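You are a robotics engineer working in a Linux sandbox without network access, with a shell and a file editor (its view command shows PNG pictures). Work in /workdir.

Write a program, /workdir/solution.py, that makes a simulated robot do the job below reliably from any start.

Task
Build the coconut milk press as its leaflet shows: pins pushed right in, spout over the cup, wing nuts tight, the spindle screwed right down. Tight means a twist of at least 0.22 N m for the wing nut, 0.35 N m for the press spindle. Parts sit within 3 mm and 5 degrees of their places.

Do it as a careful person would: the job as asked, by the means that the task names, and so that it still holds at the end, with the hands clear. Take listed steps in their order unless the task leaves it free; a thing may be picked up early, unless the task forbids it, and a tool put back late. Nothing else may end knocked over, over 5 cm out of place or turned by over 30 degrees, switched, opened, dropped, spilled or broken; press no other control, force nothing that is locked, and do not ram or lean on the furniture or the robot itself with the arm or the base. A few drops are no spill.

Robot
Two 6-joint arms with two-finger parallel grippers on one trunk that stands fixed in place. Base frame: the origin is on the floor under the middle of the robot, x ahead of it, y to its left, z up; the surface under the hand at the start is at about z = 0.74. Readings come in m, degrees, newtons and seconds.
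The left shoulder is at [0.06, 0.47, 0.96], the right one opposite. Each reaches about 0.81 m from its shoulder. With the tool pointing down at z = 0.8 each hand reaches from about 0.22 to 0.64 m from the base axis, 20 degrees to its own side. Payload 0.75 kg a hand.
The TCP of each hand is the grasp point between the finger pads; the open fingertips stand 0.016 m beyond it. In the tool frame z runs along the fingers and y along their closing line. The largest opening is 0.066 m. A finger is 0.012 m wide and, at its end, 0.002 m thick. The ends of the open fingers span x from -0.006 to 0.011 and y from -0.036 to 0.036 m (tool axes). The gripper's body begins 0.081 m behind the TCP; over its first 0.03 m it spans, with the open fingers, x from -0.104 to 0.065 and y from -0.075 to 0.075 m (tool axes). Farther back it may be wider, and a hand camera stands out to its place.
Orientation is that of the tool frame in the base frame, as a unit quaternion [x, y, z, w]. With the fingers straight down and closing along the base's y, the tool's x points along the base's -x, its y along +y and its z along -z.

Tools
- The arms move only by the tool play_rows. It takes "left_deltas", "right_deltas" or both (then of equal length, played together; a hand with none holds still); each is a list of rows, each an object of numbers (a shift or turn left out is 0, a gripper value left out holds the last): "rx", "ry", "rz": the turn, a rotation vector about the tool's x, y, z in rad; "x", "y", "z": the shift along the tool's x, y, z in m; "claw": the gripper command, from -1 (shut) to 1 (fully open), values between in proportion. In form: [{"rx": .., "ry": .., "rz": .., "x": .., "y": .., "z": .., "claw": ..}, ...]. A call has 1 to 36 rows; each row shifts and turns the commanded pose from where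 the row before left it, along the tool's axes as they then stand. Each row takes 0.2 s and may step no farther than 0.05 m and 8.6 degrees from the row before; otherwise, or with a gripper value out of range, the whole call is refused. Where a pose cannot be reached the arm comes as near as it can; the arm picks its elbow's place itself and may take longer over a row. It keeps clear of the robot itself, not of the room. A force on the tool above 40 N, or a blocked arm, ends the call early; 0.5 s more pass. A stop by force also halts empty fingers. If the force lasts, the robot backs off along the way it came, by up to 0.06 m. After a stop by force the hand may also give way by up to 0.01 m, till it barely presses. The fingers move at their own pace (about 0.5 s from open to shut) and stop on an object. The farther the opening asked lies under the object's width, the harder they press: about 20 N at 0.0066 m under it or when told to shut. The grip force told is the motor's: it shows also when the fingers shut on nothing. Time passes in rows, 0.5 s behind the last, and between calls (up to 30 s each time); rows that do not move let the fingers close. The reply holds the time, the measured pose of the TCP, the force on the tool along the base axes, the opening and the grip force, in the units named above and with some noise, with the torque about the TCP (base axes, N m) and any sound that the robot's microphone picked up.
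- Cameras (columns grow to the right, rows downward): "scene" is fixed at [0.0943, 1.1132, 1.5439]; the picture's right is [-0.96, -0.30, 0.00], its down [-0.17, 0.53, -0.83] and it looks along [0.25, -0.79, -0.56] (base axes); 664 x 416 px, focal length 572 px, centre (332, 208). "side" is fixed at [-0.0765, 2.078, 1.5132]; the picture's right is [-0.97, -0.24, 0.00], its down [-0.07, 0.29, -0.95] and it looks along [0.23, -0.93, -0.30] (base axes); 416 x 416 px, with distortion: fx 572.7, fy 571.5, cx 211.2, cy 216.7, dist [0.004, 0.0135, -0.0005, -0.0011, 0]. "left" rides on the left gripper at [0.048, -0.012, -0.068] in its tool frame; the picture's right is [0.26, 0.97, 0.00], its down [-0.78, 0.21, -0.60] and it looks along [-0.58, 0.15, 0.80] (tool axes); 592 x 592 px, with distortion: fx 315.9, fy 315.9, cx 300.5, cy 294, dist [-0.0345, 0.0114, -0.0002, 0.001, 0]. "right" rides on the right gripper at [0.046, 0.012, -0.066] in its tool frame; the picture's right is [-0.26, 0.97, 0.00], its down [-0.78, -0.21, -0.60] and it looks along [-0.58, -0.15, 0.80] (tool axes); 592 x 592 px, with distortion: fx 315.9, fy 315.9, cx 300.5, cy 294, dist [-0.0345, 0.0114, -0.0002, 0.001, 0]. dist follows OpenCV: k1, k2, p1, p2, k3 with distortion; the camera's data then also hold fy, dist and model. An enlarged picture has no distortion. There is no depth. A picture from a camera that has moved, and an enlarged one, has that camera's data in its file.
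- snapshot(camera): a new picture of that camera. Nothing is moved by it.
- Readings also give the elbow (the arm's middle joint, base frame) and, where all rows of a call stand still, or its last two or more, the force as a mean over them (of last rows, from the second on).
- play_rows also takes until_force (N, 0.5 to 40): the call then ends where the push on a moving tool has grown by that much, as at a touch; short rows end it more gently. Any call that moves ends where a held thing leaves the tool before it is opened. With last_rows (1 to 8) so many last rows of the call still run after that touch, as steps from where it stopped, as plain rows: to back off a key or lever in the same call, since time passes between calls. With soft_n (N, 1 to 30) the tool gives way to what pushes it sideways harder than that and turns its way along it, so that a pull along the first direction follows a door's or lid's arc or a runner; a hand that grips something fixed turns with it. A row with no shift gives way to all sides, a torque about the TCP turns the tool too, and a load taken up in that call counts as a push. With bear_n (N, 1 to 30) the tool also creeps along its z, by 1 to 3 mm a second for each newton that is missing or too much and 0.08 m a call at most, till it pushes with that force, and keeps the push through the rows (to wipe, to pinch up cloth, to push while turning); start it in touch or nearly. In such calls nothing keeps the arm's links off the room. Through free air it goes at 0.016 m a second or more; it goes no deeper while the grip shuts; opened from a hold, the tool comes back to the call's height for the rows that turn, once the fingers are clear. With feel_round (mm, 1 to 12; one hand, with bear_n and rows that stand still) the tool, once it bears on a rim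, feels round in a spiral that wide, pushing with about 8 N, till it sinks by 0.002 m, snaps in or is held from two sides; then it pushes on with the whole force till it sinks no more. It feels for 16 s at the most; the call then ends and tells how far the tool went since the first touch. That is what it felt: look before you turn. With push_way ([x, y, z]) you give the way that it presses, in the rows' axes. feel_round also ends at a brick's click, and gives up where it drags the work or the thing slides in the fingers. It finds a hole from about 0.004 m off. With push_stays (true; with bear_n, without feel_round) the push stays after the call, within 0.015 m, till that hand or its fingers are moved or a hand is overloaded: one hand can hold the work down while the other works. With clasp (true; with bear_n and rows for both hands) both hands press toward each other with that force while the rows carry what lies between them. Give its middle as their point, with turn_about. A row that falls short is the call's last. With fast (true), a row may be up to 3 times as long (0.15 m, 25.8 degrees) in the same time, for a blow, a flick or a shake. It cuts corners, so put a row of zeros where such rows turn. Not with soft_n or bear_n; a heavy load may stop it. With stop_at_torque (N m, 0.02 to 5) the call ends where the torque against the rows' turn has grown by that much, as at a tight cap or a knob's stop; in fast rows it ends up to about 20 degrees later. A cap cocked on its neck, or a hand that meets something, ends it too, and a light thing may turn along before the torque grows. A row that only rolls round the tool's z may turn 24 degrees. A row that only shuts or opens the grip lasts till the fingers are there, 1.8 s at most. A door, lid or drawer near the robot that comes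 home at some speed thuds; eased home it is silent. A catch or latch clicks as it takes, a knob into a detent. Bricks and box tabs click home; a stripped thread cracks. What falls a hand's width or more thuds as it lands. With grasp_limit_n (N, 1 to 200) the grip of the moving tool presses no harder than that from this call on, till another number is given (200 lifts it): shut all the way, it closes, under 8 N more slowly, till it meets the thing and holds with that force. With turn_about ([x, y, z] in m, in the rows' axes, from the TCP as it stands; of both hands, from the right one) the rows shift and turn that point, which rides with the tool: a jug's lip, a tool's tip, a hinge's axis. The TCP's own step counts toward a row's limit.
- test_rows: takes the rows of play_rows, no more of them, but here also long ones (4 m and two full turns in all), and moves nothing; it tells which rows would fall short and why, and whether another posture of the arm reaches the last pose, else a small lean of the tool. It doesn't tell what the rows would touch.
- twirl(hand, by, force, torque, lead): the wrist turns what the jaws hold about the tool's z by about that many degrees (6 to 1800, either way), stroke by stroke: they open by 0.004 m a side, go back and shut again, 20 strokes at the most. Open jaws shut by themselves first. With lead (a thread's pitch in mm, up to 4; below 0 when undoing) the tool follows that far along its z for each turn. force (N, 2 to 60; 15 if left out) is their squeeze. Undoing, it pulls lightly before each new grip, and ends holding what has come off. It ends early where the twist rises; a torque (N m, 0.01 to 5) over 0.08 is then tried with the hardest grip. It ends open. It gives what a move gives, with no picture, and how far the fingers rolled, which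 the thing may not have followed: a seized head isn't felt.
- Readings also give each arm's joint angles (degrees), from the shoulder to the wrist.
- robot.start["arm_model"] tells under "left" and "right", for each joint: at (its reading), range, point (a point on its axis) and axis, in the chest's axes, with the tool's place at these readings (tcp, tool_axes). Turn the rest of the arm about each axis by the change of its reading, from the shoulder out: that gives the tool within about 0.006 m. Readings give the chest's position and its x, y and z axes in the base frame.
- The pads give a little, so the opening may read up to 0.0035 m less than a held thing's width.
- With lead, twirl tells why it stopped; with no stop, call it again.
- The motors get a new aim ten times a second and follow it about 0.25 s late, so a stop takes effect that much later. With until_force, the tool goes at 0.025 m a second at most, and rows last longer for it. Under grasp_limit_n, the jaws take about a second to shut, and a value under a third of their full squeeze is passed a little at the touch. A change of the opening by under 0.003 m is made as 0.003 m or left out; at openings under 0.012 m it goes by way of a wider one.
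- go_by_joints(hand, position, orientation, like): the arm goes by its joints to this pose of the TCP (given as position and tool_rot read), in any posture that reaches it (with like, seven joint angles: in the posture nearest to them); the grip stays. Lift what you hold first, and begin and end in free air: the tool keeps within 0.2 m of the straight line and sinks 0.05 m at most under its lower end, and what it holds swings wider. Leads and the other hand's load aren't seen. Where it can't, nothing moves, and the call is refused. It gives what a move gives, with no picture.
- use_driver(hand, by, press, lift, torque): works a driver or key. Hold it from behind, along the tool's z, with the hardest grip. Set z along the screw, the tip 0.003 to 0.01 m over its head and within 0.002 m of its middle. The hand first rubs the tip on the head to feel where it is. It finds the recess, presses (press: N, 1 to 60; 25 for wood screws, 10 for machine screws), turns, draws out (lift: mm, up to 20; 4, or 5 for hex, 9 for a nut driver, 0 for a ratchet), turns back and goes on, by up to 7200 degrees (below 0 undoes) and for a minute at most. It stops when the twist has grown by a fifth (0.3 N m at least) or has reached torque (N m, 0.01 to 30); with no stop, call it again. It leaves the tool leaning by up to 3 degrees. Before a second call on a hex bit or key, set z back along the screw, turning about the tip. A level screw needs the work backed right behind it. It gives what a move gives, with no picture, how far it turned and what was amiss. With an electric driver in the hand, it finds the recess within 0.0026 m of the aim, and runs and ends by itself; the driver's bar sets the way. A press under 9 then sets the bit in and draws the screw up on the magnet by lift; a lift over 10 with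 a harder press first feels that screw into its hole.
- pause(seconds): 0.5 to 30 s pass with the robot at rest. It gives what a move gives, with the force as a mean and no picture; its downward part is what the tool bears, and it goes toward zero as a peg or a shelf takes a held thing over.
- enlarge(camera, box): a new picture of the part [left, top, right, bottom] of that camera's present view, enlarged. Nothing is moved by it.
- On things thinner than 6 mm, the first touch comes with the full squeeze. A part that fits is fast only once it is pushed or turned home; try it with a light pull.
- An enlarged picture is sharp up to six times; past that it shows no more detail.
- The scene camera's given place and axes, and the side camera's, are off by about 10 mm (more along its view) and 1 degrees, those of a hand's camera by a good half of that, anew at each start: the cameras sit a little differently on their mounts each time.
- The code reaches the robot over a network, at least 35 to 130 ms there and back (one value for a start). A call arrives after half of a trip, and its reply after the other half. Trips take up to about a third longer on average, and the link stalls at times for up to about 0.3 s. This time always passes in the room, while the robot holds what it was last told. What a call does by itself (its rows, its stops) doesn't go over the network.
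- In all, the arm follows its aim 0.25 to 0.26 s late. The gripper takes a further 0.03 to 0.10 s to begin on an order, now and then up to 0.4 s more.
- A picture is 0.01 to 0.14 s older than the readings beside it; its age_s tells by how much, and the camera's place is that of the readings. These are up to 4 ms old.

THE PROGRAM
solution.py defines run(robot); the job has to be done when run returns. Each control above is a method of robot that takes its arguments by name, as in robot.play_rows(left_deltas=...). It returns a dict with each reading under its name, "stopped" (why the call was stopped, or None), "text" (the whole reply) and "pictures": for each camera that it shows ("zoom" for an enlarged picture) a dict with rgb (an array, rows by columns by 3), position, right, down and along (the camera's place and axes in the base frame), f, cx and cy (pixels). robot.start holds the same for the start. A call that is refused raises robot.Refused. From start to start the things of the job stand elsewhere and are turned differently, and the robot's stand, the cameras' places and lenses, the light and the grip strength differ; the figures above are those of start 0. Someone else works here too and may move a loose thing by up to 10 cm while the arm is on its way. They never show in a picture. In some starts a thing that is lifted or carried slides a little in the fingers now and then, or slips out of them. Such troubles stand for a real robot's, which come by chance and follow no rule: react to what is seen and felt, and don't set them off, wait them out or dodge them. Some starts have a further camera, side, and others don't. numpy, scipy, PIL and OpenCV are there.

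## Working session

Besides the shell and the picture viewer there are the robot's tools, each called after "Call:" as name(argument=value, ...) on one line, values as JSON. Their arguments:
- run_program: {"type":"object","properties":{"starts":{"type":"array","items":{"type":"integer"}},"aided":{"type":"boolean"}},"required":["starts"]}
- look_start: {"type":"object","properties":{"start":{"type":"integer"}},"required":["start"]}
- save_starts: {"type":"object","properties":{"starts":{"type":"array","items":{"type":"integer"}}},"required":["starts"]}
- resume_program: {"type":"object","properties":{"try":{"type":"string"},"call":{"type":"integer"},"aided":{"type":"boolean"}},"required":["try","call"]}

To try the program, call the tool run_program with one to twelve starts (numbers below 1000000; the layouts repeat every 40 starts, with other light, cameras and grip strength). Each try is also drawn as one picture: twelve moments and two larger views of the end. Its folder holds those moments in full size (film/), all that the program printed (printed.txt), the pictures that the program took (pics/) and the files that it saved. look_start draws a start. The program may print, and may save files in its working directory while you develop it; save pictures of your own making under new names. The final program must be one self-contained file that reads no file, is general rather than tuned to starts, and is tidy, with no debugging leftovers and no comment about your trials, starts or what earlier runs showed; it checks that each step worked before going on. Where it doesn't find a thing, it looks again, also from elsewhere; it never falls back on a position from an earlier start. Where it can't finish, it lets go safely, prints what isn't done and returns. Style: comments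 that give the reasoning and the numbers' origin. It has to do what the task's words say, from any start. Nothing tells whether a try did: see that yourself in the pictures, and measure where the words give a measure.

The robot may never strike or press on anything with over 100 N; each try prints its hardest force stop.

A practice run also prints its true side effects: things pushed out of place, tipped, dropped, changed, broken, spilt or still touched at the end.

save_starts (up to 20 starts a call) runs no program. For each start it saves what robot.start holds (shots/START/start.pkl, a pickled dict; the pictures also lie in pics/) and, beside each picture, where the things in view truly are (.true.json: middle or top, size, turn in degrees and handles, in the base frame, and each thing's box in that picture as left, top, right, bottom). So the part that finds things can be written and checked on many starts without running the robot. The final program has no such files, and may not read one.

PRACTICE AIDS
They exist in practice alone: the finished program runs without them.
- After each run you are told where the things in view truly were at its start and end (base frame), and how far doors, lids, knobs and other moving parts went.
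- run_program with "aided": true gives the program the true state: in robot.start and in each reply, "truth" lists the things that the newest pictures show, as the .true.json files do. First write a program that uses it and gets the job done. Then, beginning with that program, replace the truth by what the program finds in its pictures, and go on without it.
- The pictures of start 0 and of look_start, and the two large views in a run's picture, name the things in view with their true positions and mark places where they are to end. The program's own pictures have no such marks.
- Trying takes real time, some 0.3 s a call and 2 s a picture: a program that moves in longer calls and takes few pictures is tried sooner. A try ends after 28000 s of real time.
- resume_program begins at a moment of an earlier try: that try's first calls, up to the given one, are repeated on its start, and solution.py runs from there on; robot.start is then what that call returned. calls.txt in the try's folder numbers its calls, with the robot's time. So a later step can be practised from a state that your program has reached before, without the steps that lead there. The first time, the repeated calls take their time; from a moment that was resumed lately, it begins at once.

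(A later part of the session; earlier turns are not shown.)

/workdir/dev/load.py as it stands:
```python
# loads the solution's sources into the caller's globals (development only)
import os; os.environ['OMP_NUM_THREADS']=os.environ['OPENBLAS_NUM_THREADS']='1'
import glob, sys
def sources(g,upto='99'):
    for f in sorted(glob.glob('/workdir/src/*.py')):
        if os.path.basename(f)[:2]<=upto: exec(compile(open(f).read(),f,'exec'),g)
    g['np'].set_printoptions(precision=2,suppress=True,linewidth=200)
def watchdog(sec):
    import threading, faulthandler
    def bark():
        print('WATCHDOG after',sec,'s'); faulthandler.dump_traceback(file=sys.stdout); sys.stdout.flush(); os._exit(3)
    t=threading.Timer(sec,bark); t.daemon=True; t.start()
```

```bash
cd /workdir; cat src/60_find.py
```

```text
# ---------------------------------------------------------------- finding things

# Merits of a fit: beyond doubt even from afar, and good enough in a close-up.
SURE, LIKELY = 0.72, 0.55


def patches(view, colour, height):
    """Patches of a colour, largest first, as (area in square metres, place if it lies at this height)."""
    mask = cv2.morphologyEx(view.colours()[colour].astype(np.uint8), cv2.MORPH_CLOSE, np.ones((5, 5), np.uint8))
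    _, _, stats, centres = cv2.connectedComponentsWithStats(mask)
    places = view.on_level(centres[1:], height)
    areas = stats[1:, cv2.CC_STAT_AREA] * (view.project(places)[1] / view.f) ** 2
    return sorted(zip(areas, places), key=lambda p: -p[0])


def lying(kind, rest, yaw, place):
    """The pose of a part in one of its rests, with its middle over a place on a level top."""
    T = turn(Z, yaw) @ rest
    return moved(T, place - carry(T, kind.shape.middle) * [1, 1, 0])


class Finder:
    """Finds the base, the boards and the loose parts, wherever they are."""

    def __init__(self, rig, eyes):
        self.rig, self.eyes = rig, eyes
        self.base = None

    def first_sight(self):
        """The base is the largest red thing on the table. The arms aren't calibrated yet."""
        left, right = self.rig.arms
        for arm, y in ((left, 0.05), (right, -0.05), (left, 0.25), (right, -0.25)):
            place = np.array([0.48, y, TABLE])
            for radius in (0.5, 0.18):
                view = self.eyes.watch([arm], place, radius, 0.42, 60)
                found = [p for area, p in patches(view, "red", TABLE + 0.02) if area > 0.01 and 0.2 < p[0] < 0.8]
                if not found:
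                    break
                place = found[0] - 0.02 * Z
            else:
                priors = [Fit(lying(BASE, np.eye(4), yaw, place), spread((10, 10, 15), (3, 3, 7)))
                          for yaw in np.arange(0, 360, 20) * DEG]
                fit = locate(view, BASE.shape, priors, tries=60)
                fit = refine(view, BASE.shape, fit.T, Fit(fit.T, spread(20, 5)))
                print('first', fit.score)
                if fit.score > 0.55:
                    if not self.base:
                        self.base = Thing(BASE, fit.T)
                        self.rig.things.append(self.base)
                    self.base.T = self.eyes.sighted(view, fit)[0]
                    return
        raise Trouble("the base is nowhere to be seen")

    def calibrate(self, arm, off=3.0):
        """Look at the base, which may be so many mm off, from one more posture unlike those before."""
        eyes, base = self.eyes, self.base
        before = np.array([s[1] for s in eyes.sightings if s[0] is arm]).reshape(-1, 6)

        def dislike(_, q, toward):
            novelty = norm((q[..., None, :] - before) * [1, 1, 1, 1, 1, 0.5], axis=-1).min(-1, initial=1.4)
            return -1.5 * novelty + np.maximum(np.abs(q[..., 3]) - 1.5, 0)

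        view = eyes.watch([arm], base.middle, 0.15, 0.33, 55, [base], dislike)
        across = lever(base.middle - view.eye)
        prior = Fit(base.T, across @ eyes.camera_doubt(view) @ across.T + spread((off, off, 1), (0.3, 0.3, off / 2)))
        fit = locate(view, BASE.shape, [prior], eyes.blinds(base), tries=100, keep=4)
        fit = refine(view, BASE.shape, fit.T, Fit(fit.T, spread(20, 5)), eyes.blinds(base))
        print(arm.name, 'score %.2f' % fit.score, change(prior.T, fit.T, BASE.shape.middle) / np.repeat([MM, DEG], 3))
        if fit.score > LIKELY:
            base.T, misfit = eyes.sighted(view, fit)
        return fit.score > LIKELY

    def relocate(self, arm):
        """Find the base where it has been moved to."""
        self.eyes.spell += 1
        if not (self.calibrate(arm, 10) or self.calibrate(self.rig.other(arm), 35)):
            self.first_sight()
        for arm in self.rig.other(arm), arm:
            self.calibrate(arm)

    def grounded(self, kind, T, eye):
        """The pose T slid along the line of sight till the part lies on what is under it."""
        corners = carry(T, kind.shape.corners)
        gap = (corners[:, 2] - self.rig.top(corners, 3 * MM)).min()
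        sight = carry(T, kind.shape.middle) - eye
        return moved(T, sight * gap / -min(sight[2], -0.3 * norm(sight)))

    def pin_down(self, view, kind, T, blinds, off=3.0, lean=6.0, tries=30):
        """Fit a loose thing near the pose T, which is so many mm and degrees in doubt; parts may lean
        on the edge of a board. What the picture leaves open is settled by the top that it lies on."""
        shape = kind.shape
        doubt = spread((off, off, max(off, 4)), lean) if kind in PARTS else spread((off, off, 4), (0.4, 0.4, 6))
        fit = locate(view, shape, [Fit(T, doubt)], blinds, tries)
        if kind in PARTS:
            fit = refine(view, shape, fit.T, Fit(self.grounded(kind, fit.T, view.eye), doubt), blinds, 4)
        else:
            fit.T = pose(rot(heading(fit.T[:3, 0]) * Z), (*fit.T[:2, 3], TABLE))
        if kind.colour:  # edges alone are too little to go by
            inside = carry(fit.T, kind.paint)
            u, v = np.round(view.project(inside[view.sees(inside, blinds=blinds)])[0]).astype(int).T
            fit.score *= min(1, 0.5 + (view.colours()[kind.colour][v, u].sum() + 0.25) / (len(u) + 0.5))
        # A round part that is upside down or on its side looks much like one that stands.
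        fallen = kind.stands and kind is not POST and fit.T[2, 2] < 0.8
        fit.eye, fit.score = view.eye, fit.score / kind.clarity - 0.1 * fallen
        return fit

    def hits(self, view, kind, rests, places, reach):
        """Coarse search: each rest at each yaw is slid over the picture round each place.
        Gives the best response and pose for each place and rest."""
        shape, hits = kind.shape, []
        for place in places:
            zoom = view.f / view.project(place)[1]
            level = int(np.clip(np.log2(shape.size * zoom / 14), 0, 3))
            half = np.full(2, min(int(reach * zoom / 2 ** level) + 1, view.SLIDE))
            for rest in rests:
                period = 360 // len(kind.symmetries) if abs(rest[2, 2]) > 0.99 else 360
                best = (0, None)
                yaws = np.arange(0, period, 15 if shape.size < 0.05 or period < 20 else 7.5)
                for yaw in (np.arange(-30, 31, 5) if kind is LEAFLET else yaws) * DEG:  # that faces the robot
                    T = lying(kind, rest, yaw, place)
                    trace = Trace(view, shape, T, None, 80)
                    if trace.share > 0.3 and len(trace) > 12:
                        response = view.slide(trace.uv, trace.bins, trace.weights, level, half)
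                        if kind.colour:
                            paint = view.project(carry(T, kind.paint))[0]
                            response += 0.25 * view.slide(paint, view.BINS + COLOURS.index(kind.colour), np.ones(len(paint)), level, half)
                        if response.max() > best[0]:
                            middle = carry(T, shape.middle)
                            step = (np.array(np.unravel_index(response.argmax(), response.shape))[::-1] - half) * 2 ** level
                            best = response.max(), moved(T, view.on_level(view.project(middle)[0] + step, middle[2]) - middle)
                if best[0]:
                    hits.append(best)
        return sorted(hits, key=lambda hit: -hit[0])

    def guesses(self, view, kind, thorough, near=None):
        """Likely poses of a kind in a view, or only near a place. Unless the search is thorough,
        only the usual rests are tried, and only where the kind's colour shows."""
        size = kind.shape.size
        reach = float(np.clip(0.9 * size, 0.03, 0.06))
        if near is not None:
            places, reach = np.array([near]), max(0.015, 0.35 * size)
        elif kind.colour in ("red", "brass") and not thorough:
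            places = [p for area, p in patches(view, kind.colour, TABLE + 0.012) if 0.06 < area / size ** 2 < 4]
            places, reach = np.reshape(places, (-1, 3)), min(0.5 * size, 0.04)
        else:
            places = np.array([(x, y, TABLE) for x in np.arange(0.26, 0.92, 1.4 * reach) for y in np.arange(-0.7, 0.7, 1.4 * reach)])
        leaflet = [(t.shape, t.T, -5 * MM) for t in self.found(LEAFLET)]
        places = places[view.sees(places + 0.01 * Z, blinds=leaflet) & (places[:, 0] > 0.6 if kind is LEAFLET else self.in_reach(places))]
        rests = [np.eye(4)]
        if kind in PARTS:
            places[:, 2] = self.rig.top(places)
            heights = np.array([carry(rest, kind.weight)[2] for rest in kind.rests])
            if thorough or not kind.stands:
                rests = [r for r, height in zip(kind.rests, heights) if thorough or height < 1.6 * heights.min()]
        if kind is POST:  # it stands only in a holder
            rests = [rest for rest in rests if abs(rest[2, 2]) < 0.5]
        poses = [T for _, T in self.hits(view, kind, rests, places, reach) if not self.ruled_out(kind, T, view.eye)]
        poses = poses[:4 * kind.count + 2 * len(rests)]
        for board in self.found(FRAME_BOARD):
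            for holder in HOLDERS.get(kind, []):
                fits = [refine(view, kind.shape, board.T @ T, Fit(board.T @ T, spread(3, (1, 1, 4))), reach=10) for T in holder]
                poses += [fit.T for fit in sorted(fits, key=lambda fit: -fit.score)[:2] if fit.score > 0.3]
        return poses

    def in_reach(self, places):
        """Whether places lie beyond the table's near edge and where a hand can get to."""
        far = np.min([norm((places - arm.shoulder)[..., :2], axis=-1) for arm in self.rig.arms], 0)
        return (places[..., 0] > 0.23) & (far < 0.8)

    def found(self, kind):
        return [t for t in self.rig.things if t.kind is kind]

    def ruled_out(self, kind, T, eye):
        """Whether a thing so placed would be off the table or in a known one, or is just that one seen amiss."""
        if kind is not LEAFLET and not self.in_reach(carry(T, kind.shape.middle)):
            return True
        if kind not in PARTS:
            return any(norm(t.middle - carry(T, kind.shape.middle)) < 0.18 for t in self.rig.things if t.kind in TOPS)
        points = carry(T, 0.8 * kind.balls[:, :3] + 0.2 * kind.shape.middle)
        covered = np.zeros(len(points), bool)
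        for thing in self.rig.things:
            if thing.kind in (*PARTS, LEAFLET) and norm(thing.middle - points[0]) < 2 * kind.shape.size + thing.shape.size + 0.1:
                back = inv(thing.T)
                if (thing.shape.gap(carry(back, points)) < -1.5 * MM).mean() > 0.15:
                    return True
                covered |= thing.shape.hides(carry(back, eye), carry(back, points + 0.03 * unit(points - eye)), 1.5 * MM)
        return covered.mean() > 0.6

    def leads(self, view, kind, thorough, near=None):
        """Fits of a kind in a view, the best first."""
        blinds = self.eyes.blinds(None)
        fits = [self.pin_down(view, kind, T, blinds, 3 + 20 * kind.shape.size) for T in self.guesses(view, kind, thorough, near)]
        return sorted((fit for fit in fits if fit.share > 0.5), key=lambda fit: -fit.merit)

    def close_fit(self, view, kind, T, blinds):
        """The best fit in a close view of a thing that should be at the pose T."""
        fit = self.pin_down(view, kind, T, blinds, 4, tries=80)
        if fit.merit < SURE:
            fit = max(fit, self.pin_down(view, kind, T, blinds, 8, 10, 200), key=lambda fit: fit.merit)
        return fit

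    def by_spout(self, view, fit):
        """But for its spout the pan is round, and a fit with the spout out of sight looks flawless.
        So all turns are tried, and only one counts in which the spout itself shows."""
        blinds = self.eyes.blinds(None)
        fits = [self.pin_down(view, PAN, fit.T @ turn(Z, a), blinds) for a in np.arange(0, 360, 22.5) * DEG]
        for fit in fits:
            spout = refine(view, SPOUT.shape, fit.T, Fit(fit.T, spread(0.5, 0.5)), [(PAN.shape, fit.T, -0.3 * MM), *blinds], 3)
            fit.score *= min(1, 0.5 + 1.2 * spout.score * spout.share)
        return max(fits, key=lambda fit: fit.merit)

    def close_up(self, kind, T):
        """Look closely at where a thing is thought to be; gives the best fit there."""
        guess = Thing(kind, T)
        sights = [guess] + [Thing(SPOUT, T @ turn(Z, a * DEG)) for a in range(0, 360, 60) if kind is PAN]
        view = self.eyes.watch(self.rig.arms, guess.middle, guess.shape.size + 0.02 + 0.02 * (kind is PAN), 0.17 + guess.shape.size, 60, sights)
        fits = [self.close_fit(view, kind, T, self.eyes.blinds(None))]
        if fits[0].merit < SURE or kind is NUT:  # a nut's rests look alike from afar
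            fits += self.leads(view, kind, not kind.stands, guess.middle)[:1]
        fit = max(fits, key=lambda fit: fit.merit)
        if kind is PAN:
            fit = self.by_spout(view, fit)
        self.eyes.drawn.append((view, kind.shape, inv(view.C) @ fit.T))
        print('  v%d close %s %.2f' % (view.n, kind.name, fit.merit), carry(fit.T, kind.shape.middle) / MM, 'tilt %.0f' % (angle(fit.T[:3, 2], Z) / DEG))
        return fit

    def search(self, views, kind, thorough=False):
        """Add what is missing of a kind to the known things. Nothing counts as found till a second,
        closer look from elsewhere has borne it out."""
        def adopt(fit):
            if self.missing([kind]) and not self.ruled_out(kind, fit.T, fit.eye):
                self.rig.things.append(Thing(kind, fit.T))

        if not self.missing([kind]):
            return
        t0 = time.time()
        leads = sorted((fit for view in views for fit in self.leads(view, kind, thorough)), key=lambda fit: -fit.merit)
        print(kind.name, '%.1fs' % (time.time() - t0), [(round(float(f.merit), 2), (carry(f.T, kind.shape.middle) * 1e3).astype(int).tolist()) for f in leads[:5]])
        tried, likely = [], []
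        for fit in leads:
            middle = carry(fit.T, kind.shape.middle)
            if (self.missing([kind]) and fit.merit > max([0.45] + [f.merit - 0.15 for f in likely][kind.count - 1:]) and len(tried) < kind.count + 2
                    and all(norm(middle - p) > 0.02 for p in tried) and not self.ruled_out(kind, fit.T, fit.eye)):
                tried.append(middle)
                with contextlib.suppress(Trouble):  # where no camera gets, no hand would
                    fit = fit if kind is LEAFLET else self.close_up(kind, fit.T)
                    if fit.merit > SURE:
                        adopt(fit)
                    elif fit.merit > LIKELY:
                        likely.append(fit)
        for fit in sorted(likely, key=lambda fit: -fit.merit):
            adopt(fit)

    def missing(self, kinds):
        return [kind for kind in kinds if len(self.found(kind)) < kind.count]

    def tour(self, places, radius, slope):
        views = []
        for x, y in places:
            with contextlib.suppress(Trouble):  # the other places' pictures overlap this one's
                views.append(self.eyes.watch([self.rig.arms[int(y < 0)]], np.array([x, y, TABLE]), radius, 0.5, slope))
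        return views

    def find(self, kinds, near=None):
        """Search the table, ever more closely and from other sides, till all of these kinds are found."""
        fine = [(0.36, 0.42), (0.62, 0.42), (0.6, 0.18), (0.36, 0.16), (0.36, -0.12), (0.6, -0.14), (0.6, -0.4), (0.36, -0.4)]
        rounds = [([(0.47, 0.32), (0.47, -0.27)], 0.26, 65, False), (fine, 0.18, 75, False), ([], 0, 0, True), (fine, 0.18, 50, True)]
        if near is not None:
            rounds = [([near[:2]], 0.16, 70, False), ([near[:2]], 0.18, 50, False), ([], 0, 0, True), *rounds]
        views = []
        for places, radius, slope, thorough in rounds:
            if self.missing(kinds):
                views = self.tour(places, radius, slope) or views
                for kind in kinds:
                    self.search(views, kind, thorough)
        return not self.missing(kinds)

    def in_press(self, thing):
        """Look for a part where it last was in the press, or hanging in it. Tells whether it is there."""
        turns = np.arange(0, 180, 30 if thing.kind in (NUT, SPINDLE) else 180) * DEG
        for slope in (50, 25):
            with contextlib.suppress(Trouble):
                view = self.eyes.watch(self.rig.arms, thing.middle, thing.shape.size + 0.03, 0.2 + thing.shape.size, slope, [thing])
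                priors = [Fit(thing.T @ turn(Z, a), spread(off, (off, off, 12))) for a in turns for off in (3, 9)]
                fit = locate(view, thing.shape, priors, self.eyes.blinds(thing), tries=100)
                self.eyes.drawn.append((view, thing.shape, inv(view.C) @ fit.T))
                print('  v%d in press %s %.2f share %.2f' % (view.n, thing.name, fit.merit / thing.kind.clarity, fit.share), change(thing.T, fit.T) / np.repeat([MM, DEG], 3))
                if fit.merit > (LIKELY + 0.1) * thing.kind.clarity and fit.share > 0.3:
                    thing.attach(self.base)
                    thing.T = fit.T
                    return True
        return False

    def find_again(self, thing):
        """Look for a thing that has been moved or dropped, first round where it was."""
        if thing is self.base:
            return self.relocate(next(arm for arm in self.rig.arms if not arm.held))
        if np.abs(carry(inv(self.base.T), thing.middle)[:2]).max() < 0.1 and self.in_press(thing):
            return
        self.rig.things.remove(thing)
        self.find([thing.kind], thing.middle)

    def survey(self):
        """Calibrate the arms and find everything. Till then the arms keep above the tallest part
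        (a post on its board) and above the leaflet, which stands at the back."""
        rig = self.rig
        unknown = [obstacle("table's load", 180, 1000, -900, 900, 0, 920), obstacle("table's back", 620, 1000, -900, 900, 0, 1010)]
        rig.things += unknown
        try:
            self.look_round()
        finally:
            rig.things.remove(unknown[0])
            if self.found(LEAFLET):
                rig.things.remove(unknown[1])

    def look_round(self):
        rig = self.rig
        for arm in rig.arms:
            self.eyes.find_mount(arm)
        self.first_sight()
        for arm in rig.arms * 4:
            self.calibrate(arm)
        for arm in rig.arms:
            if self.missing([LEAFLET]):
                self.search([self.eyes.watch([arm], np.array([0.78, self.base.middle[1], 0.87]), 0.3, 0.6, 45)], LEAFLET)
        self.find((FRAME_BOARD, BASKET_BOARD, *PARTS))
```

```bash
cd /workdir; cat src/55_eyes.py
```

```text
# ---------------------------------------------------------------- looking and measuring

SIGHT = unit([-0.24, 0, 0.97])  # the middle of what a hand's camera sees beside its fingers (tool axes)


class Eyes:
    """Aims the hand cameras, calibrates the arms by them, and measures where things are."""

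    def __init__(self, rig):
        self.rig = rig
        self.sightings = []  # (arm, readings, pose in the camera, covariance, spell), of the base
        self.drawn = []
        self.spell = 0       # counts the places where the base has stood

    def look(self, arm, point=None, radius=0.0):
        """An undistorted picture of the ball round a point, or of the camera's whole view."""
        whole = View(arm.lens, arm.T @ arm.mount)
        size = whole.limit[0] + 1
        middle, side = np.full(2, size / 2), size
        if point is not None:
            middle, depth = whole.project(point)
            side = np.clip(2 * radius * whole.f * norm(point - whole.eye) / depth ** 2, size / 6, size)
        corner = np.clip(middle - side / 2, 0, size - side)
        reply = self.rig.call("enlarge", camera=arm.name, box=[int(v) for v in (*corner, *(corner + side))])
        picture = reply["pictures"]["zoom"]
        # The arm may have crept on since its last reading; the picture tells where it is now.
        q = joints_for(arm.shoulder, told_place(picture) @ inv(arm.told_mount))
        if np.abs(q - arm.q).max() < 2 * DEG:
            arm.q = q
        view = View(picture, arm.T @ arm.mount)
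        view.arm, view.q = arm, arm.q
        view.blinds = arm.blinds()[:1] + self.rig.other(arm).blinds()
        return view

    def blinds(self, thing):
        """The things that may hide this one."""
        return [(t.shape, t.T, -0.3 * MM) for t in self.rig.things if t is not thing and t.kind.balls is not None]

    def unhidden(self, arm, q, things, point, radius):
        """The least share of each thing's edges near the point that the camera would see."""
        view = View(arm.lens, arm.chain(q).T @ arm.mount)
        view.blinds = arm.blinds(q)[:1] + self.rig.other(arm).blinds()
        shares = []
        for thing in things:
            points, seen = thing.shape.edges_from(carry(inv(thing.T), view.eye))
            points = carry(thing.T, points[seen])
            points = points[norm(points - point, axis=1) < radius][::3]
            shares.append(view.sees(points, blinds=self.blinds(thing)).sum() / (len(points) + 1))
        return min(shares, default=1.0)

    def watch(self, arms, point, radius, distance, slope, things=(), dislike=None):
        """Take a picture of the ball round a point, from about this distance and slope (degrees
        over the table), with whichever arm does that best. dislike(arm, postures, directions
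        toward the camera) adds to the cost of the viewpoints."""
        rig, options = self.rig, []
        slopes, headings, fars = np.array(list(itertools.product(
            np.arange(15, 90, 12) * DEG, np.arange(0, 360, 15) * DEG, (0.8, 1, 1.3, 1.7, 2.2)))).T
        toward = np.column_stack([np.cos(slopes) * np.cos(headings), np.cos(slopes) * np.sin(headings), np.sin(slopes)])
        rolls = spin(np.arange(8) * np.pi / 4, 0, 1) @ frame(SIGHT, Y)[:3, :3].T
        R = (spin(headings, 0, 1) @ spin(-np.pi / 2 - slopes, 2, 0))[:, None] @ rolls
        for arm in arms:
            T = np.tile(np.eye(4), R.shape[:2] + (1, 1))
            T[..., :3, :3] = R
            T[..., :3, 3] = (point + toward * (distance * fars)[:, None])[:, None] - R @ arm.mount[:3, 3]
            q = arm.posture(T)
            cost = (0.4 * strain(q) + np.nan_to_num(np.abs(q - arm.q) @ [0.3, 0.3, 0.2, 0.15, 0.15, 0.1])
                    + (1.5 * np.abs(np.log(fars)) + ((slopes / DEG - slope) / 30) ** 2)[:, None])
            if dislike:
                cost = cost + np.nan_to_num(dislike(arm, q, toward[:, None]))
            cost[rig.room(placed(T, OUTPOSTS), arm=rig.other(arm)) < MARGIN] = np.inf
            best = np.arange(len(q)), cost.argmin(1)  # one roll for each place of the camera
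            q, cost = q[best], cost[best]
            order = [i for i in np.argsort(cost)[:100] if np.isfinite(cost[i])]
            if order:
                clear = rig.room(arm.balls(q[order]), arm=rig.other(arm)) > MARGIN
                options += [(cost[i], arm, q[i]) for i, ok in zip(order, clear) if ok]
            eye = (arm.T @ arm.mount)[:3, 3]
            if angle(point - eye, arm.T[:3, :3] @ SIGHT) + np.arctan2(radius, norm(point - eye)) < 22 * DEG:
                # It may as well stay where it is.
                cost = 1.5 * abs(np.log(norm(point - eye) / distance)) + ((90 - angle(eye - point, Z) / DEG - slope) / 30) ** 2
                options.append((cost - 0.3 + (dislike(arm, arm.q, unit(eye - point)) if dislike else 0), arm, None))
        rated = []
        for cost, arm, q in sorted(options, key=lambda o: o[0])[:60]:
            if len(rated) >= 3 and cost > sorted(r[0] for r in rated)[0]:
                break
            rated.append((cost + 5 * (1 - self.unhidden(arm, q, things, point, radius)), arm, q))
        rated = sorted(rated, key=lambda r: r[0])[:6]
        plain = ((arm, q) for _, arm, q in rated if q is None or rig.route(arm, q) is not None)
        for arm, q in itertools.chain(plain, (r[1:] for r in rated[:3])):  # at last by a way out of a cramped posture
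            with contextlib.suppress(HeldBack, NoWay):
                if q is not None:
                    rig.travel(arm, q, make_way=False)
                return self.look(arm, point, radius)
        raise Trouble("no camera can be brought to look there")

    def find_mount(self, arm):
        """The camera sits differently on its mount each time; the fingers in its picture tell how."""
        arm.grip(WIDEST)
        view = self.look(arm)
        view.C, view.blinds = arm.mount, []
        prior, fingers = Fit(np.eye(4), spread(6, 0.6)), fingers_shape(arm.opening)
        fit = refine(view, fingers, locate(view, fingers, [prior], tries=150, keep=6).T, prior, reach=8)
        if fit.score > 0.5:
            arm.mount = inv(fit.T) @ arm.mount
        arm.first_mount = arm.mount

    def sighted(self, view, fit):
        """Note where the base shows in a view, and fit the arms' errors to all such notes."""
        eye = lever(carry(fit.T, BASE.shape.middle) - view.eye)
        cov = fit.cov + eye @ spread(0.4, 0.15) @ eye.T  # what the arm's model leaves unexplained
        self.sightings.append((view.arm, view.q, inv(view.C) @ fit.T, cov, self.spell))
        return self.calibrate()

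    def calibrate(self):
        """Least squares for each arm's joint offsets, sag and camera mount, and for the places of the
        base, which lies flat on the table. Gives its last place and how ill the last note fits."""
        arms, middle = self.rig.arms, BASE.shape.middle
        # Spreads before any picture: offsets, sag for each N m, the mount after find_mount.
        spreads = np.r_[np.array([1.5, 1.5, 1.5, 3, 3, 3]) * DEG, np.array([1e-3, 0.1, 0.1, 1e-3, 0.5, 1e-3]) * DEG,
                        [0.4 * MM] * 3, [0.2 * DEG] * 3]
        spreads = np.r_[spreads, spreads, np.full(3 * (self.spell + 1), 10.0)]
        x, places = np.zeros(len(spreads)), {}
        for _ in range(7):
            for arm, own in zip(arms, x[:36].reshape(2, 18)):
                arm.offsets, arm.sag, arm.mount = own[:6], own[6:12], arm.first_mount @ pose(rot(own[15:]), own[12:15])
            information, pull = np.diag(spreads ** -2.0), -x / spreads ** 2
            for arm, q, seen, cov, spell in self.sightings:
                chain = arm.chain(q)
                C = chain.T @ arm.mount
                T = C @ seen
                if spell not in places:
                    places[spell] = pose(rot(heading(T[:3, 0]) * Z), (*T[:2, 3], TABLE))
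                miss = change(T, places[spell], middle)
                J, i, j = np.zeros((6, len(x))), 18 * arms.index(arm), 36 + 3 * spell
                joints = chain.jacobian(carry(T, middle))
                J[:, i:i + 18] = np.hstack([joints, joints * chain.load(),
                                            lever(carry(T, middle) - C[:3, 3]) @ np.kron(np.eye(2), C[:3, :3])])
                J[[0, 1, 5], [j, j + 1, j + 2]] = -1
                weight = np.linalg.inv(cov)
                misfit = miss @ weight @ miss
                weight /= 1 + misfit / 30 * (_ > 2)  # a wrong note must not bend the rest
                information += J.T @ weight @ J
                pull += J.T @ weight @ miss
            step = np.linalg.solve(information, pull)
            x[:36] += step[:36]
            for spell, T in places.items():
                dx, dy, yaw = step[36 + 3 * spell:][:3]
                places[spell] = nudged(T, np.array([dx, dy, 0, 0, 0, yaw]), carry(T, middle))
        self.doubt = np.linalg.inv(information)
        return places[self.spell], misfit

    def camera_doubt(self, view):
        """Covariance of a view's pose, about its eye, as far as the calibration has got."""
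        arm, chain = view.arm, view.arm.chain(view.q)
        joints, i = chain.jacobian(view.eye), 18 * self.rig.arms.index(arm)
        J = np.hstack([joints, joints * chain.load(), np.kron(np.eye(2), view.C[:3, :3])])
        return J @ self.doubt[i:i + 18, i:i + 18] @ J.T + spread(0.7, 0.2)


class Gauge:
    """A Kalman filter for the poses of a few things near a point, fed with pictures.

    The working arm is taken as exact, so that what is left of its error goes into the poses of the
    things that it is to reach. Each picture adds its camera's pose as a further unknown.
    """

    def __init__(self, eyes, arm, point, doubts, watched=None):
        """doubts gives a covariance for each thing, relative to its anchor; anchors come first.
        Those that aren't watched only follow the others."""
        self.eyes, self.arm, self.point, self.things = eyes, arm, point, list(doubts)
        self.scores = {thing: 0.0 for thing in watched or doubts}  # the best of each
        self.missed = set()  # the things that the last picture didn't show where they should be
        inherits = np.eye(len(doubts))
        for i, thing in enumerate(doubts):
            while isinstance(thing := thing.anchor, Thing):
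                inherits[i] += [t is thing for t in doubts]
        A = np.kron(inherits, np.eye(6)) @ block_diag(*(lever(point - thing.middle) for thing in doubts))
        self.first = self.P = A @ block_diag(*doubts.values()) @ A.T

    def take(self, view, pair):
        """Take in a view that was aimed at a pair of things. Of the others, a sliver doesn't count."""
        to_point = lever(self.point - view.eye)
        camera = spread(0.3, 0.08) if view.arm is self.arm else spread(2, 0.4)
        P, self.missed = block_diag(self.P, to_point @ camera @ to_point.T), set()
        for i, thing in enumerate(self.things):
            if thing not in self.scores:
                continue
            H = np.kron(np.eye(len(self.things) + 1)[i] - np.eye(len(self.things) + 1)[-1], np.eye(6))
            H = lever(thing.middle - self.point) @ H
            prior = Fit(thing.T, H @ P @ H.T)
            fit = locate(view, thing.shape, [prior], self.eyes.blinds(thing), tries=60)
            if fit.score < 0.55 * thing.kind.clarity:  # it may have moved since the last picture
                own = np.zeros_like(P)
                own[6 * i:6 * i + 6, 6 * i:6 * i + 6] = self.first[6 * i:6 * i + 6, 6 * i:6 * i + 6] * 2
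                wider = Fit(thing.T, H @ (P + own) @ H.T)
                other = locate(view, thing.shape, [wider], self.eyes.blinds(thing), tries=120, keep=5)
                if other.score > max(fit.score + 0.1, 0.55 * thing.kind.clarity):
                    P, prior, fit = P + own, wider, other
            score = fit.score / thing.kind.clarity
            print('      v%d %s %s %.2f share %.2f' % (view.n, view.arm.name, thing.name, score, fit.share), change(prior.T, fit.T, thing.shape.middle) / np.repeat([MM, DEG], 3))
            self.eyes.drawn.append((view, thing.shape, inv(view.C) @ fit.T))
            if score < 0.45 or thing not in pair and fit.share < 0.2:
                self.missed.add(thing)
                continue
            self.scores[thing] = max(self.scores[thing], score)
            # The shapes are true to about 0.15 mm, which blurs above all the distance got from them.
            sight = (thing.middle - view.eye) * (0.003 + 0.15 * MM / thing.shape.size)
            floor = spread(0.1, 0.1) + block_diag(np.outer(sight, sight), np.zeros((3, 3)))
            firm, firmer = np.linalg.inv(prior.cov), np.linalg.inv(fit.cov)
            soften = np.linalg.inv(np.eye(6) + (firmer - firm) @ floor)
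            cov = np.linalg.inv(firm + soften @ (firmer - firm))
            gain = P @ H.T @ firm
            steps = (gain @ cov @ soften @ firmer @ change(prior.T, fit.T, thing.shape.middle)).reshape(-1, 6)
            P = P + gain @ (cov - prior.cov) @ gain.T
            for other, T in zip(self.things, [nudged(t.T, step, self.point) for t, step in zip(self.things, steps)]):
                other.T = T
            view.C = nudged(view.C, steps[-1], self.point)
        self.P = P[:-6, :-6]

    def doubt(self, a, b, way):
        """The largest standard deviation of a's place against b's, and its direction. Along the
        direction 'way' it counts half."""
        H = np.kron([(t is a) - (t is b) for t in self.things], np.eye(6))[:3]
        H = (np.eye(3) - 0.5 * np.outer(way, way)) @ H
        values, vectors = np.linalg.eigh(H @ self.P @ H.T)
        return np.sqrt(values[-1]), vectors[:, -1]

    def narrow(self, a, b, way, radius, enough, arms):
        """Take pictures across the direction of most doubt till a's place against b's is known."""
        for _ in range(3):
            doubt, direction = self.doubt(a, b, way)
            print('     doubt %.2f' % (doubt / MM), direction)
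            if doubt < enough:
                break
            view = self.eyes.watch(arms, self.point, radius, 0.22 + radius, 35, (a, b),
                                   lambda arm, q, toward: 4 * (toward @ direction) ** 2 + 3 * np.maximum(toward @ way + 0.2, 0))
            self.take(view, (a, b))
        return self.doubt(a, b, way)[0]
```

```bash
cd /workdir; head -60 runs/043_start48/log.txt | cut -c1-200
```

```text
## survey
first 0.8172022876362358
left score 0.76 [-1.73 -2.33  0.08 -0.48 -0.12 -0.16]
right score 0.77 [ 16.34  -2.47 -23.04  -3.51  -3.82   6.96]
left score 0.79 [ 0.09 -0.87  0.46 -0.13 -0.06  0.02]
right score 0.70 [-23.81   2.7   -2.39   0.64  -0.18  -0.28]
left score 0.85 [-2.07 -1.38 -0.01  0.01  0.06 -0.01]
right score 0.10 [-0.2  -3.9   1.39 -0.64 -0.87 -2.09]
left score 0.80 [-0.13 -0.08 -0.34 -0.18 -0.08 -0.08]
right score 0.09 [-0.21  2.84  3.05  0.46 -1.09 -0.79]
leaflet 0.7s [(0.83, [830, -3, 872]), (0.82, [830, -3, 872]), (0.82, [821, -2, 872]), (0.77, [822, -2, 872]), (0.47, [835, -178, 872])]
frame board 11.7s [(0.76, [470, -359, 765]), (0.46, [453, 244, 765]), (0.45, [453, 244, 765]), (0.43, [423, 222, 765]), (0.42, [619, -348, 765])]
  v15 close frame board 0.75 [ 471.8 -354.8  765. ] tilt 0
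basket board 5.5s [(0.7, [453, 244, 744]), (0.69, [453, 244, 744]), (0.59, [425, 223, 744]), (0.56, [425, 223, 744]), (0.54, [425, 223, 744])]
  v16 close basket board 0.77 [453.42 244.33 744.  ] tilt 0
pan 7.1s [(0.83, [342, 206, 759]), (0.69, [368, 205, 760]), (0.39, [643, 249, 757]), (0.37, [664, 242, 762]), (0.32, [631, 241, 759])]
  v17 close pan 0.87 [354.97 192.7  761.6 ] tilt 0
crosshead 0.6s [(0.9, [479, -358, 760]), (0.31, [470, -68, 765])]
  v18 close crosshead 0.83 [ 468.17 -346.92  762.1 ] tilt 2
post 0.2s [(0.79, [561, -266, 828]), (0.78, [568, -326, 829])]
  v19 close post 0.15 [ 560.93 -269.52  829.78] tilt 12
  v20 close post 0.53 [ 567.28 -307.39  811.79] tilt 5
basket 2.3s [(0.79, [596, 262, 780]), (0.73, [595, 262, 781]), (0.73, [595, 262, 781]), (0.73, [595, 262, 781]), (0.37, [498, -71, 793])]
  v21 close basket 0.79 [595.78 263.5  783.73] tilt 0
plunger 1.8s [(0.92, [571, 146, 782]), (0.92, [571, 146, 782]), (0.91, [571, 146, 782]), (0.37, [576, -271, 791]), (0.3, [374, 376, 786])]
  v22 close plunger 0.87 [570.09 146.83 783.43] tilt 1
cup 1.1s [(0.88, [368, 380, 765]), (0.87, [368, 380, 765]), (0.87, [368, 380, 765]), (0.86, [368, 380, 765]), (0.63, [405, -71, 770])]
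  v23 close cup 0.90 [367.91 379.64 765.99] tilt 0
spindle 10.5s [(0.76, [567, -449, 757]), (0.76, [567, -449, 757]), (0.47, [773, 553, 754]), (0.47, [773, 553, 754]), (0.46, [775, 546, 752])]
  v24 close spindle 0.88 [ 567.85 -407.13  755.09] tilt 91
pin 1.0s [(0.71, [372, -341, 755]), (0.55, [316, -258, 750]), (0.49, [403, -395, 759]), (0.44, [326, -389, 755]), (0.39, [801, 596, 748])]
  v25 close pin 0.23 [ 391.2  -343.1   774.11] tilt 14
  v26 close pin 0.14 [ 307.33 -243.48  756.52] tilt 96
  v27 close pin 0.25 [ 412.94 -360.4   775.3 ] tilt 9
wing nut 2.8s [(0.67, [328, -377, 754]), (0.66, [327, -376, 754]), (0.65, [328, -377, 754]), (0.64, [411, -386, 757]), (0.64, [411, -386, 756])]
  v28 close wing nut 0.14 [ 328.57 -354.25  757.98] tilt 85
  v29 close wing nut 0.18 [ 410.05 -358.6   757.64] tilt 95
  v30 close wing nut 0.19 [ 333.01 -339.38  763.67] tilt 48
  v31 close wing nut 0.19 [ 293.4  -225.51  763.83] tilt 61
post 0.0s []
pin 0.6s [(0.58, [298, -244, 749]), (0.51, [291, -227, 748]), (0.47, [308, -380, 746]), (0.44, [355, -330, 754]), (0.44, [355, -330, 754])]
  v40 close pin 0.73 [ 303.95 -250.42  768.28] tilt 60
  v41 close pin 0.35 [ 320.37 -371.69  748.86] tilt 98
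wing nut 2.9s [(0.74, [309, -366, 747]), (0.74, [309, -366, 747]), (0.73, [394, -375, 754]), (0.71, [394, -376, 751]), (0.71, [309, -366, 748])]
  v42 close wing nut 0.71 [ 322.11 -361.13  756.57] tilt 89
  v43 close wing nut 0.84 [ 414.72 -370.99  753.66] tilt 91
  v44 close wing nut 0.39 [ 364.12 -323.28  757.91] tilt 55
post 9.6s [(0.83, [573, 597, 747]), (0.81, [573, 567, 748]), (0.81, [573, 594, 748]), (0.8, [573, 589, 748]), (0.71, [250, -23, 749])]
  v45 close post 0.32 [571.44 583.   745.95] tilt 93
  v46 close post 0.39 [567.9  566.72 747.54] tilt 90
  v47 close post 0.63 [251.35 -17.92 757.77] tilt 87
  v48 close post 0.52 [723.19 120.8  758.15] tilt 86
pin 10.2s [(0.54, [298, -244, 750]), (0.54, [298, -244, 750]), (0.52, [291, -227, 748]), (0.5, [291, -227, 748]), (0.47, [280, -247, 766])]
  v49 close pin 0.53 [ 296.02 -229.47  760.43] tilt 72
  v50 close pin 0.13 [233.6  106.75 752.88] tilt 74
post 12.1s [(0.83, [557, -274, 823]), (0.75, [238, -260, 749]), (0.74, [238, -255, 747]), (0.74, [354, -9, 760]), (0.74, [353, -9, 761])]
  v59 close post 0.80 [ 557.64 -284.17  825.33] tilt 2
pin 14.1s [(0.61, [355, -296, 754]), (0.61, [355, -296, 754]), (0.61, [355, -296, 755]), (0.54, [290, -212, 748]), (0.54, [290, -212, 748])]
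  v60 close pin 0.74 [ 352.59 -311.86  759.1 ] tilt 91
== checkpoint survey call 118 t 279
```

```bash
cd /workdir; cat dev/tap.py
```

```text
# development helpers: loads the sources, draws overlays, saves views
import load, pickle, os
load.sources(globals())
def overlay(view,items,scale=1):
    im=np.ascontiguousarray(view.rgb[...,::-1]).copy()
    if scale!=1: im=cv2.resize(im,None,fx=scale,fy=scale,interpolation=cv2.INTER_CUBIC)
    cols=[(0,255,0),(255,0,255),(255,255,0),(0,255,255),(255,0,0),(0,128,255)]
    for k,(shape,T) in enumerate(items):
        for u,v in (Trace(view,shape,T,(),1500).uv+.5)*scale-.5: cv2.circle(im,(int(u*8+4),int(v*8+4)),5,cols[k%6],-1,cv2.LINE_AA,3)
    return im
def pack(v): return dict(png=cv2.imencode('.png',v.rgb)[1],f=v.f,cx=v.centre[0]+.5,cy=v.centre[1]+.5,C=v.C,blinds=[(('F',[w for w in range(67) if fingers_shape(w) is s][0]) if s not in (BODY,LINK) else ('B' if s is BODY else 'L',0),T,m) for s,T,m in v.blinds])
def unpack(d):
    v=View(dict(d,rgb=cv2.imdecode(d['png'],1)),d['C']); v.blinds=[(fingers_shape(k[1]) if k[0]=='F' else BODY if k[0]=='B' else LINK,T,m) for k,T,m in d['blinds']]; return v
NAMES={'base':'press base','cup':'white milk cup','pan':'drip pan','basket':'press basket','plunger':'press plunger','post':'press post','pin':'locking pin','crosshead':'press crosshead','wing nut':'wing nut','spindle':'press spindle','frame board':'press frame board','basket board':'press basket board','leaflet':'press leaflet'}
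class Drawn:
    def __init__(s): s.n,s.items=None,[]
    def append(s,x):
        v,shape,T=x
        if v.n!=s.n: s.n,s.items=v.n,[]
        s.items.append((shape,T)); os.makedirs('ov',exist_ok=True); cv2.imwrite('ov/%03d.jpg'%v.n,overlay(v,[(a,v.C@b) for a,b in s.items]))
class Tap:
    """wraps rig/eyes: counts calls, keeps truth and views"""
    def __init__(s,rig,eyes):
        s.rig,s.eyes,s.truth,s.views,s.calls,s.t0=rig,eyes,{},[],0,time.time(); s.last={}; s.data=[]; s.nv=0; eyes.drawn=Drawn()
        s.note(rig.robot.start); call,look=rig.call,eyes.look
        def tcall(m,**a):
            s.calls+=1; r=call(m,**a); s.note(r); s.last=r; r.get('stopped') and print('   STOP',s.calls,str(r['stopped'])[:110]); [print('   SHORT',s.calls,l[:6],l[l.find('('):][:120]) for l in r.get('text','').splitlines() if 'out of reach' in l]; s.data.append((s.calls,m,[(x.aim.copy(),x.q.copy(),x.force,x.moment) for x in rig.arms])); return r
        def tlook(*a,**k):
            v=look(*a,**k); v.n=s.nv; s.nv+=1; os.makedirs('vw',exist_ok=True); pickle.dump(pack(v),open('vw/%03d.pkl'%v.n,'wb')); return v
        rig.call,eyes.look=tcall,tlook
    def note(s,r):
        by={}
        for t in r.get('truth',[]) or []: by.setdefault(t['name'],[]).append(t)
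        for n,ts in by.items():
            old=[o for o in s.truth.get(n,[]) if all(norm(np.subtract(o['centre'],t['centre']))>.01 for t in ts)]
            s.truth[n]=(ts+old)[:2 if n in('press post','locking pin','wing nut') else 1]
    def errors(s,only=None):
        out=[]
        for t in s.rig.things:
            if NAMES.get(t.name) in s.truth and (only is None or t.name in(only,'base')):
                d=min((t.middle-x['centre'] for x in s.truth[NAMES[t.name]]),key=norm)*1e3
                out.append('%s %s%s'%(t.name,np.round(d,1).tolist(),' WRONG' if norm(d)>15 else ''))
        return '; '.join(out)
KINDS={k.name:k for k in (BASE,*FIXTURES,*PARTS)}
def save(job,tap,name):
    rig=job.rig; th=[t for t in rig.things if t.name in KINDS]
    ref=lambda a: None if a is None else ('arm',rig.arms.index(a)) if isinstance(a,Arm) else ('thing',th.index(a))
    d=dict(calls=tap.calls,things=[(t.name,t.local,ref(t.anchor),t.seat) for t in th],
      arms=[{k:v for k,v in vars(a).items() if k not in('rig','held','bite','tried')}|dict(held=th.index(a.held) if a.held else None,bite=vars(a.bite) if getattr(a,'bite',None) else None) for a in rig.arms],
      sightings=[(rig.arms.index(s[0]),*s[1:]) for s in job.eyes.sightings],spell=job.eyes.spell,doubt=job.eyes.doubt,extra=getattr(job,'extra',None),done=job.done)
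    pickle.dump(d,open(f'ck_{name}.pkl','wb')); print('== checkpoint',name,'call',tap.calls,'t',int(time.time()-tap.t0))
def restore(robot,path):
    d=pickle.load(open(path,'rb')); start=robot.start
    fake=dict(pictures={h:a['lens'] for h,a in zip(HANDS,d['arms'])})
    for h in HANDS: fake|={h+'_joint angles':[0,20,0,70,0,80,0],h+'_position':np.zeros(3),h+'_contact_force':np.zeros(3),h+'_moment':np.zeros(3),h+'_grip_width':0}
    robot.start=fake; job=Job(robot); robot.start=start; rig=job.rig
    th=[Thing(KINDS[n],T) for n,T,_,_ in d['things']]
    for t,(_,_,r,seat) in zip(th,d['things']): t.anchor=None if r is None else rig.arms[r[1]] if r[0]=='arm' else th[r[1]]; t.seat=seat
    rig.things+=th; job.finder.base=job.finder.found(BASE)[0]
    for a,v in zip(rig.arms,d['arms']):
        vars(a).update(v); a.held=None if v['held'] is None else th[v['held']]; a.bite=Bite(**{k:x for k,x in v['bite'].items() if k!='rough'}) if v['bite'] else None
    job.eyes.sightings=[(rig.arms[s[0]],*s[1:]) for s in d['sightings']]; job.eyes.spell=d['spell']; job.eyes.doubt=d['doubt']; job.extra=d.get('extra'); job.done=d.get('done') or [n for n in STEPS if job.part(n)]
    return job,d['calls']
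def harness(robot,body,ck=None,limit=2500,tail=25):
    import traceback,sys
    load.watchdog(limit); out=sys.stdout; sys.stdout=open('log.txt','w',buffering=1)
    job,calls=restore(robot,ck) if ck else (Job(robot),0)
    tap=Tap(job.rig,job.eyes); tap.calls=calls
    try: body(job,tap)
    except Exception: traceback.print_exc(file=sys.stdout,limit=-4)
    try: pickle.dump(tap.data,open('data.pkl','wb')); save(job,tap,'end')
    except Exception: traceback.print_exc(file=sys.stdout,limit=-4)
    sys.stdout=out; tail and print(''.join(open('log.txt').readlines()[-tail:]))
def offline(path):
    import mock
    m=mock.Mock(0); job,_=restore(m,path if path[0]=='/' else '/workdir/runs/'+path)
    for a in job.rig.arms: m.q[a.name]=a.q.copy(); m.w[a.name]=a.width
    return job
def worst(rig,balls,skip=(),arm=None):
    r=[(round(float(rig.room(balls,skip=[o for o in rig.things if o is not t]).min()/MM),1),t.name) for t in rig.standing(skip)]
    if arm: r.append((round(float(rig.room(balls,skip=rig.things,arm=arm).min()/MM),1),'arm'))
    return sorted(r)[:3]
def tru(tap,name,near):
    t=min(tap.truth[NAMES[name]],key=lambda x:norm(near-x['centre'])); return {k:v for k,v in t.items() if k not in('box','name','size')}
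def measure(job,tap,thing,seat,cam,msg='',move=False):
    g=job.hands.gauge(thing.anchor if isinstance(thing.anchor,Arm) else None,thing.middle,seat,thing,spread(2,(3,3,12)))
    v=job.eyes.watch([cam],thing.middle,.04,.22,30,[thing]) if move else job.eyes.look(cam,thing.middle,thing.shape.size+.015)
    g.take(v); L=inv(job.part('crosshead').T)@thing.T; t=tru(tap,thing.name,thing.middle)
    print('M',msg,'score %.2f'%g.scores[thing],'xyz',L[:3,3]/MM,'tilt %.1f yaw %.0f'%(angle(L[:3,2],Z)/DEG,heading(thing.T[:3,0])/DEG),'| true',t['centre'],t['yaw'],t['tilt'],t['foot_top_z'])

def view_of(run,n): return unpack(pickle.load(open('/workdir/runs/%s/vw/%03d.pkl'%(run,n),'rb')))
def full(robot,ck=None,limit=5000,upto=None):
    """the whole job (or the rest of it) with a checkpoint after each step"""
    def body(job,tap):
        import resource
        insist=job.insist; job.deadline=time.monotonic()+limit-600
        def tinsist(action,*a,**k):
            name=a[0] if a else action.__name__
            if ck and (name=='survey' or name in job.done or name=='tow' and 'survey' not in ck): return
            print('##',name); insist(action,*a,**k); save(job,tap,name.replace(' ',''))
            if name==upto: raise Stuck('stop here')
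        job.insist=tinsist
        finish(job)
        r=resource.getrusage(resource.RUSAGE_SELF); print('== cpu %d s, mem %d MB, robot %s s, wall %d'%(r.ru_utime,r.ru_maxrss/1e3,tap.last.get('time_s'),time.time()-tap.t0))
    harness(robot,body,ck,limit,tail=0)
    print(''.join(l[:200] for l in open('log.txt') if l.startswith(('Trouble','Giving','Not done','The press','== cpu','Traceback','WATCH')) or 'Error' in l))
def at_call(run,call,ck='end'):
    """offline job with the arms as they stood after that call"""
    job=offline('%s/ck_%s.pkl'%(run,ck)); D=pickle.load(open('/workdir/runs/%s/data.pkl'%run,'rb'))
    for c,m,A in D:
        if c==call:
            for a,x in zip(job.rig.arms,A): a.aim,a.q=x[0].copy(),x[1].copy(); job.rig.robot.q[a.name]=a.q.copy()
    return job
```

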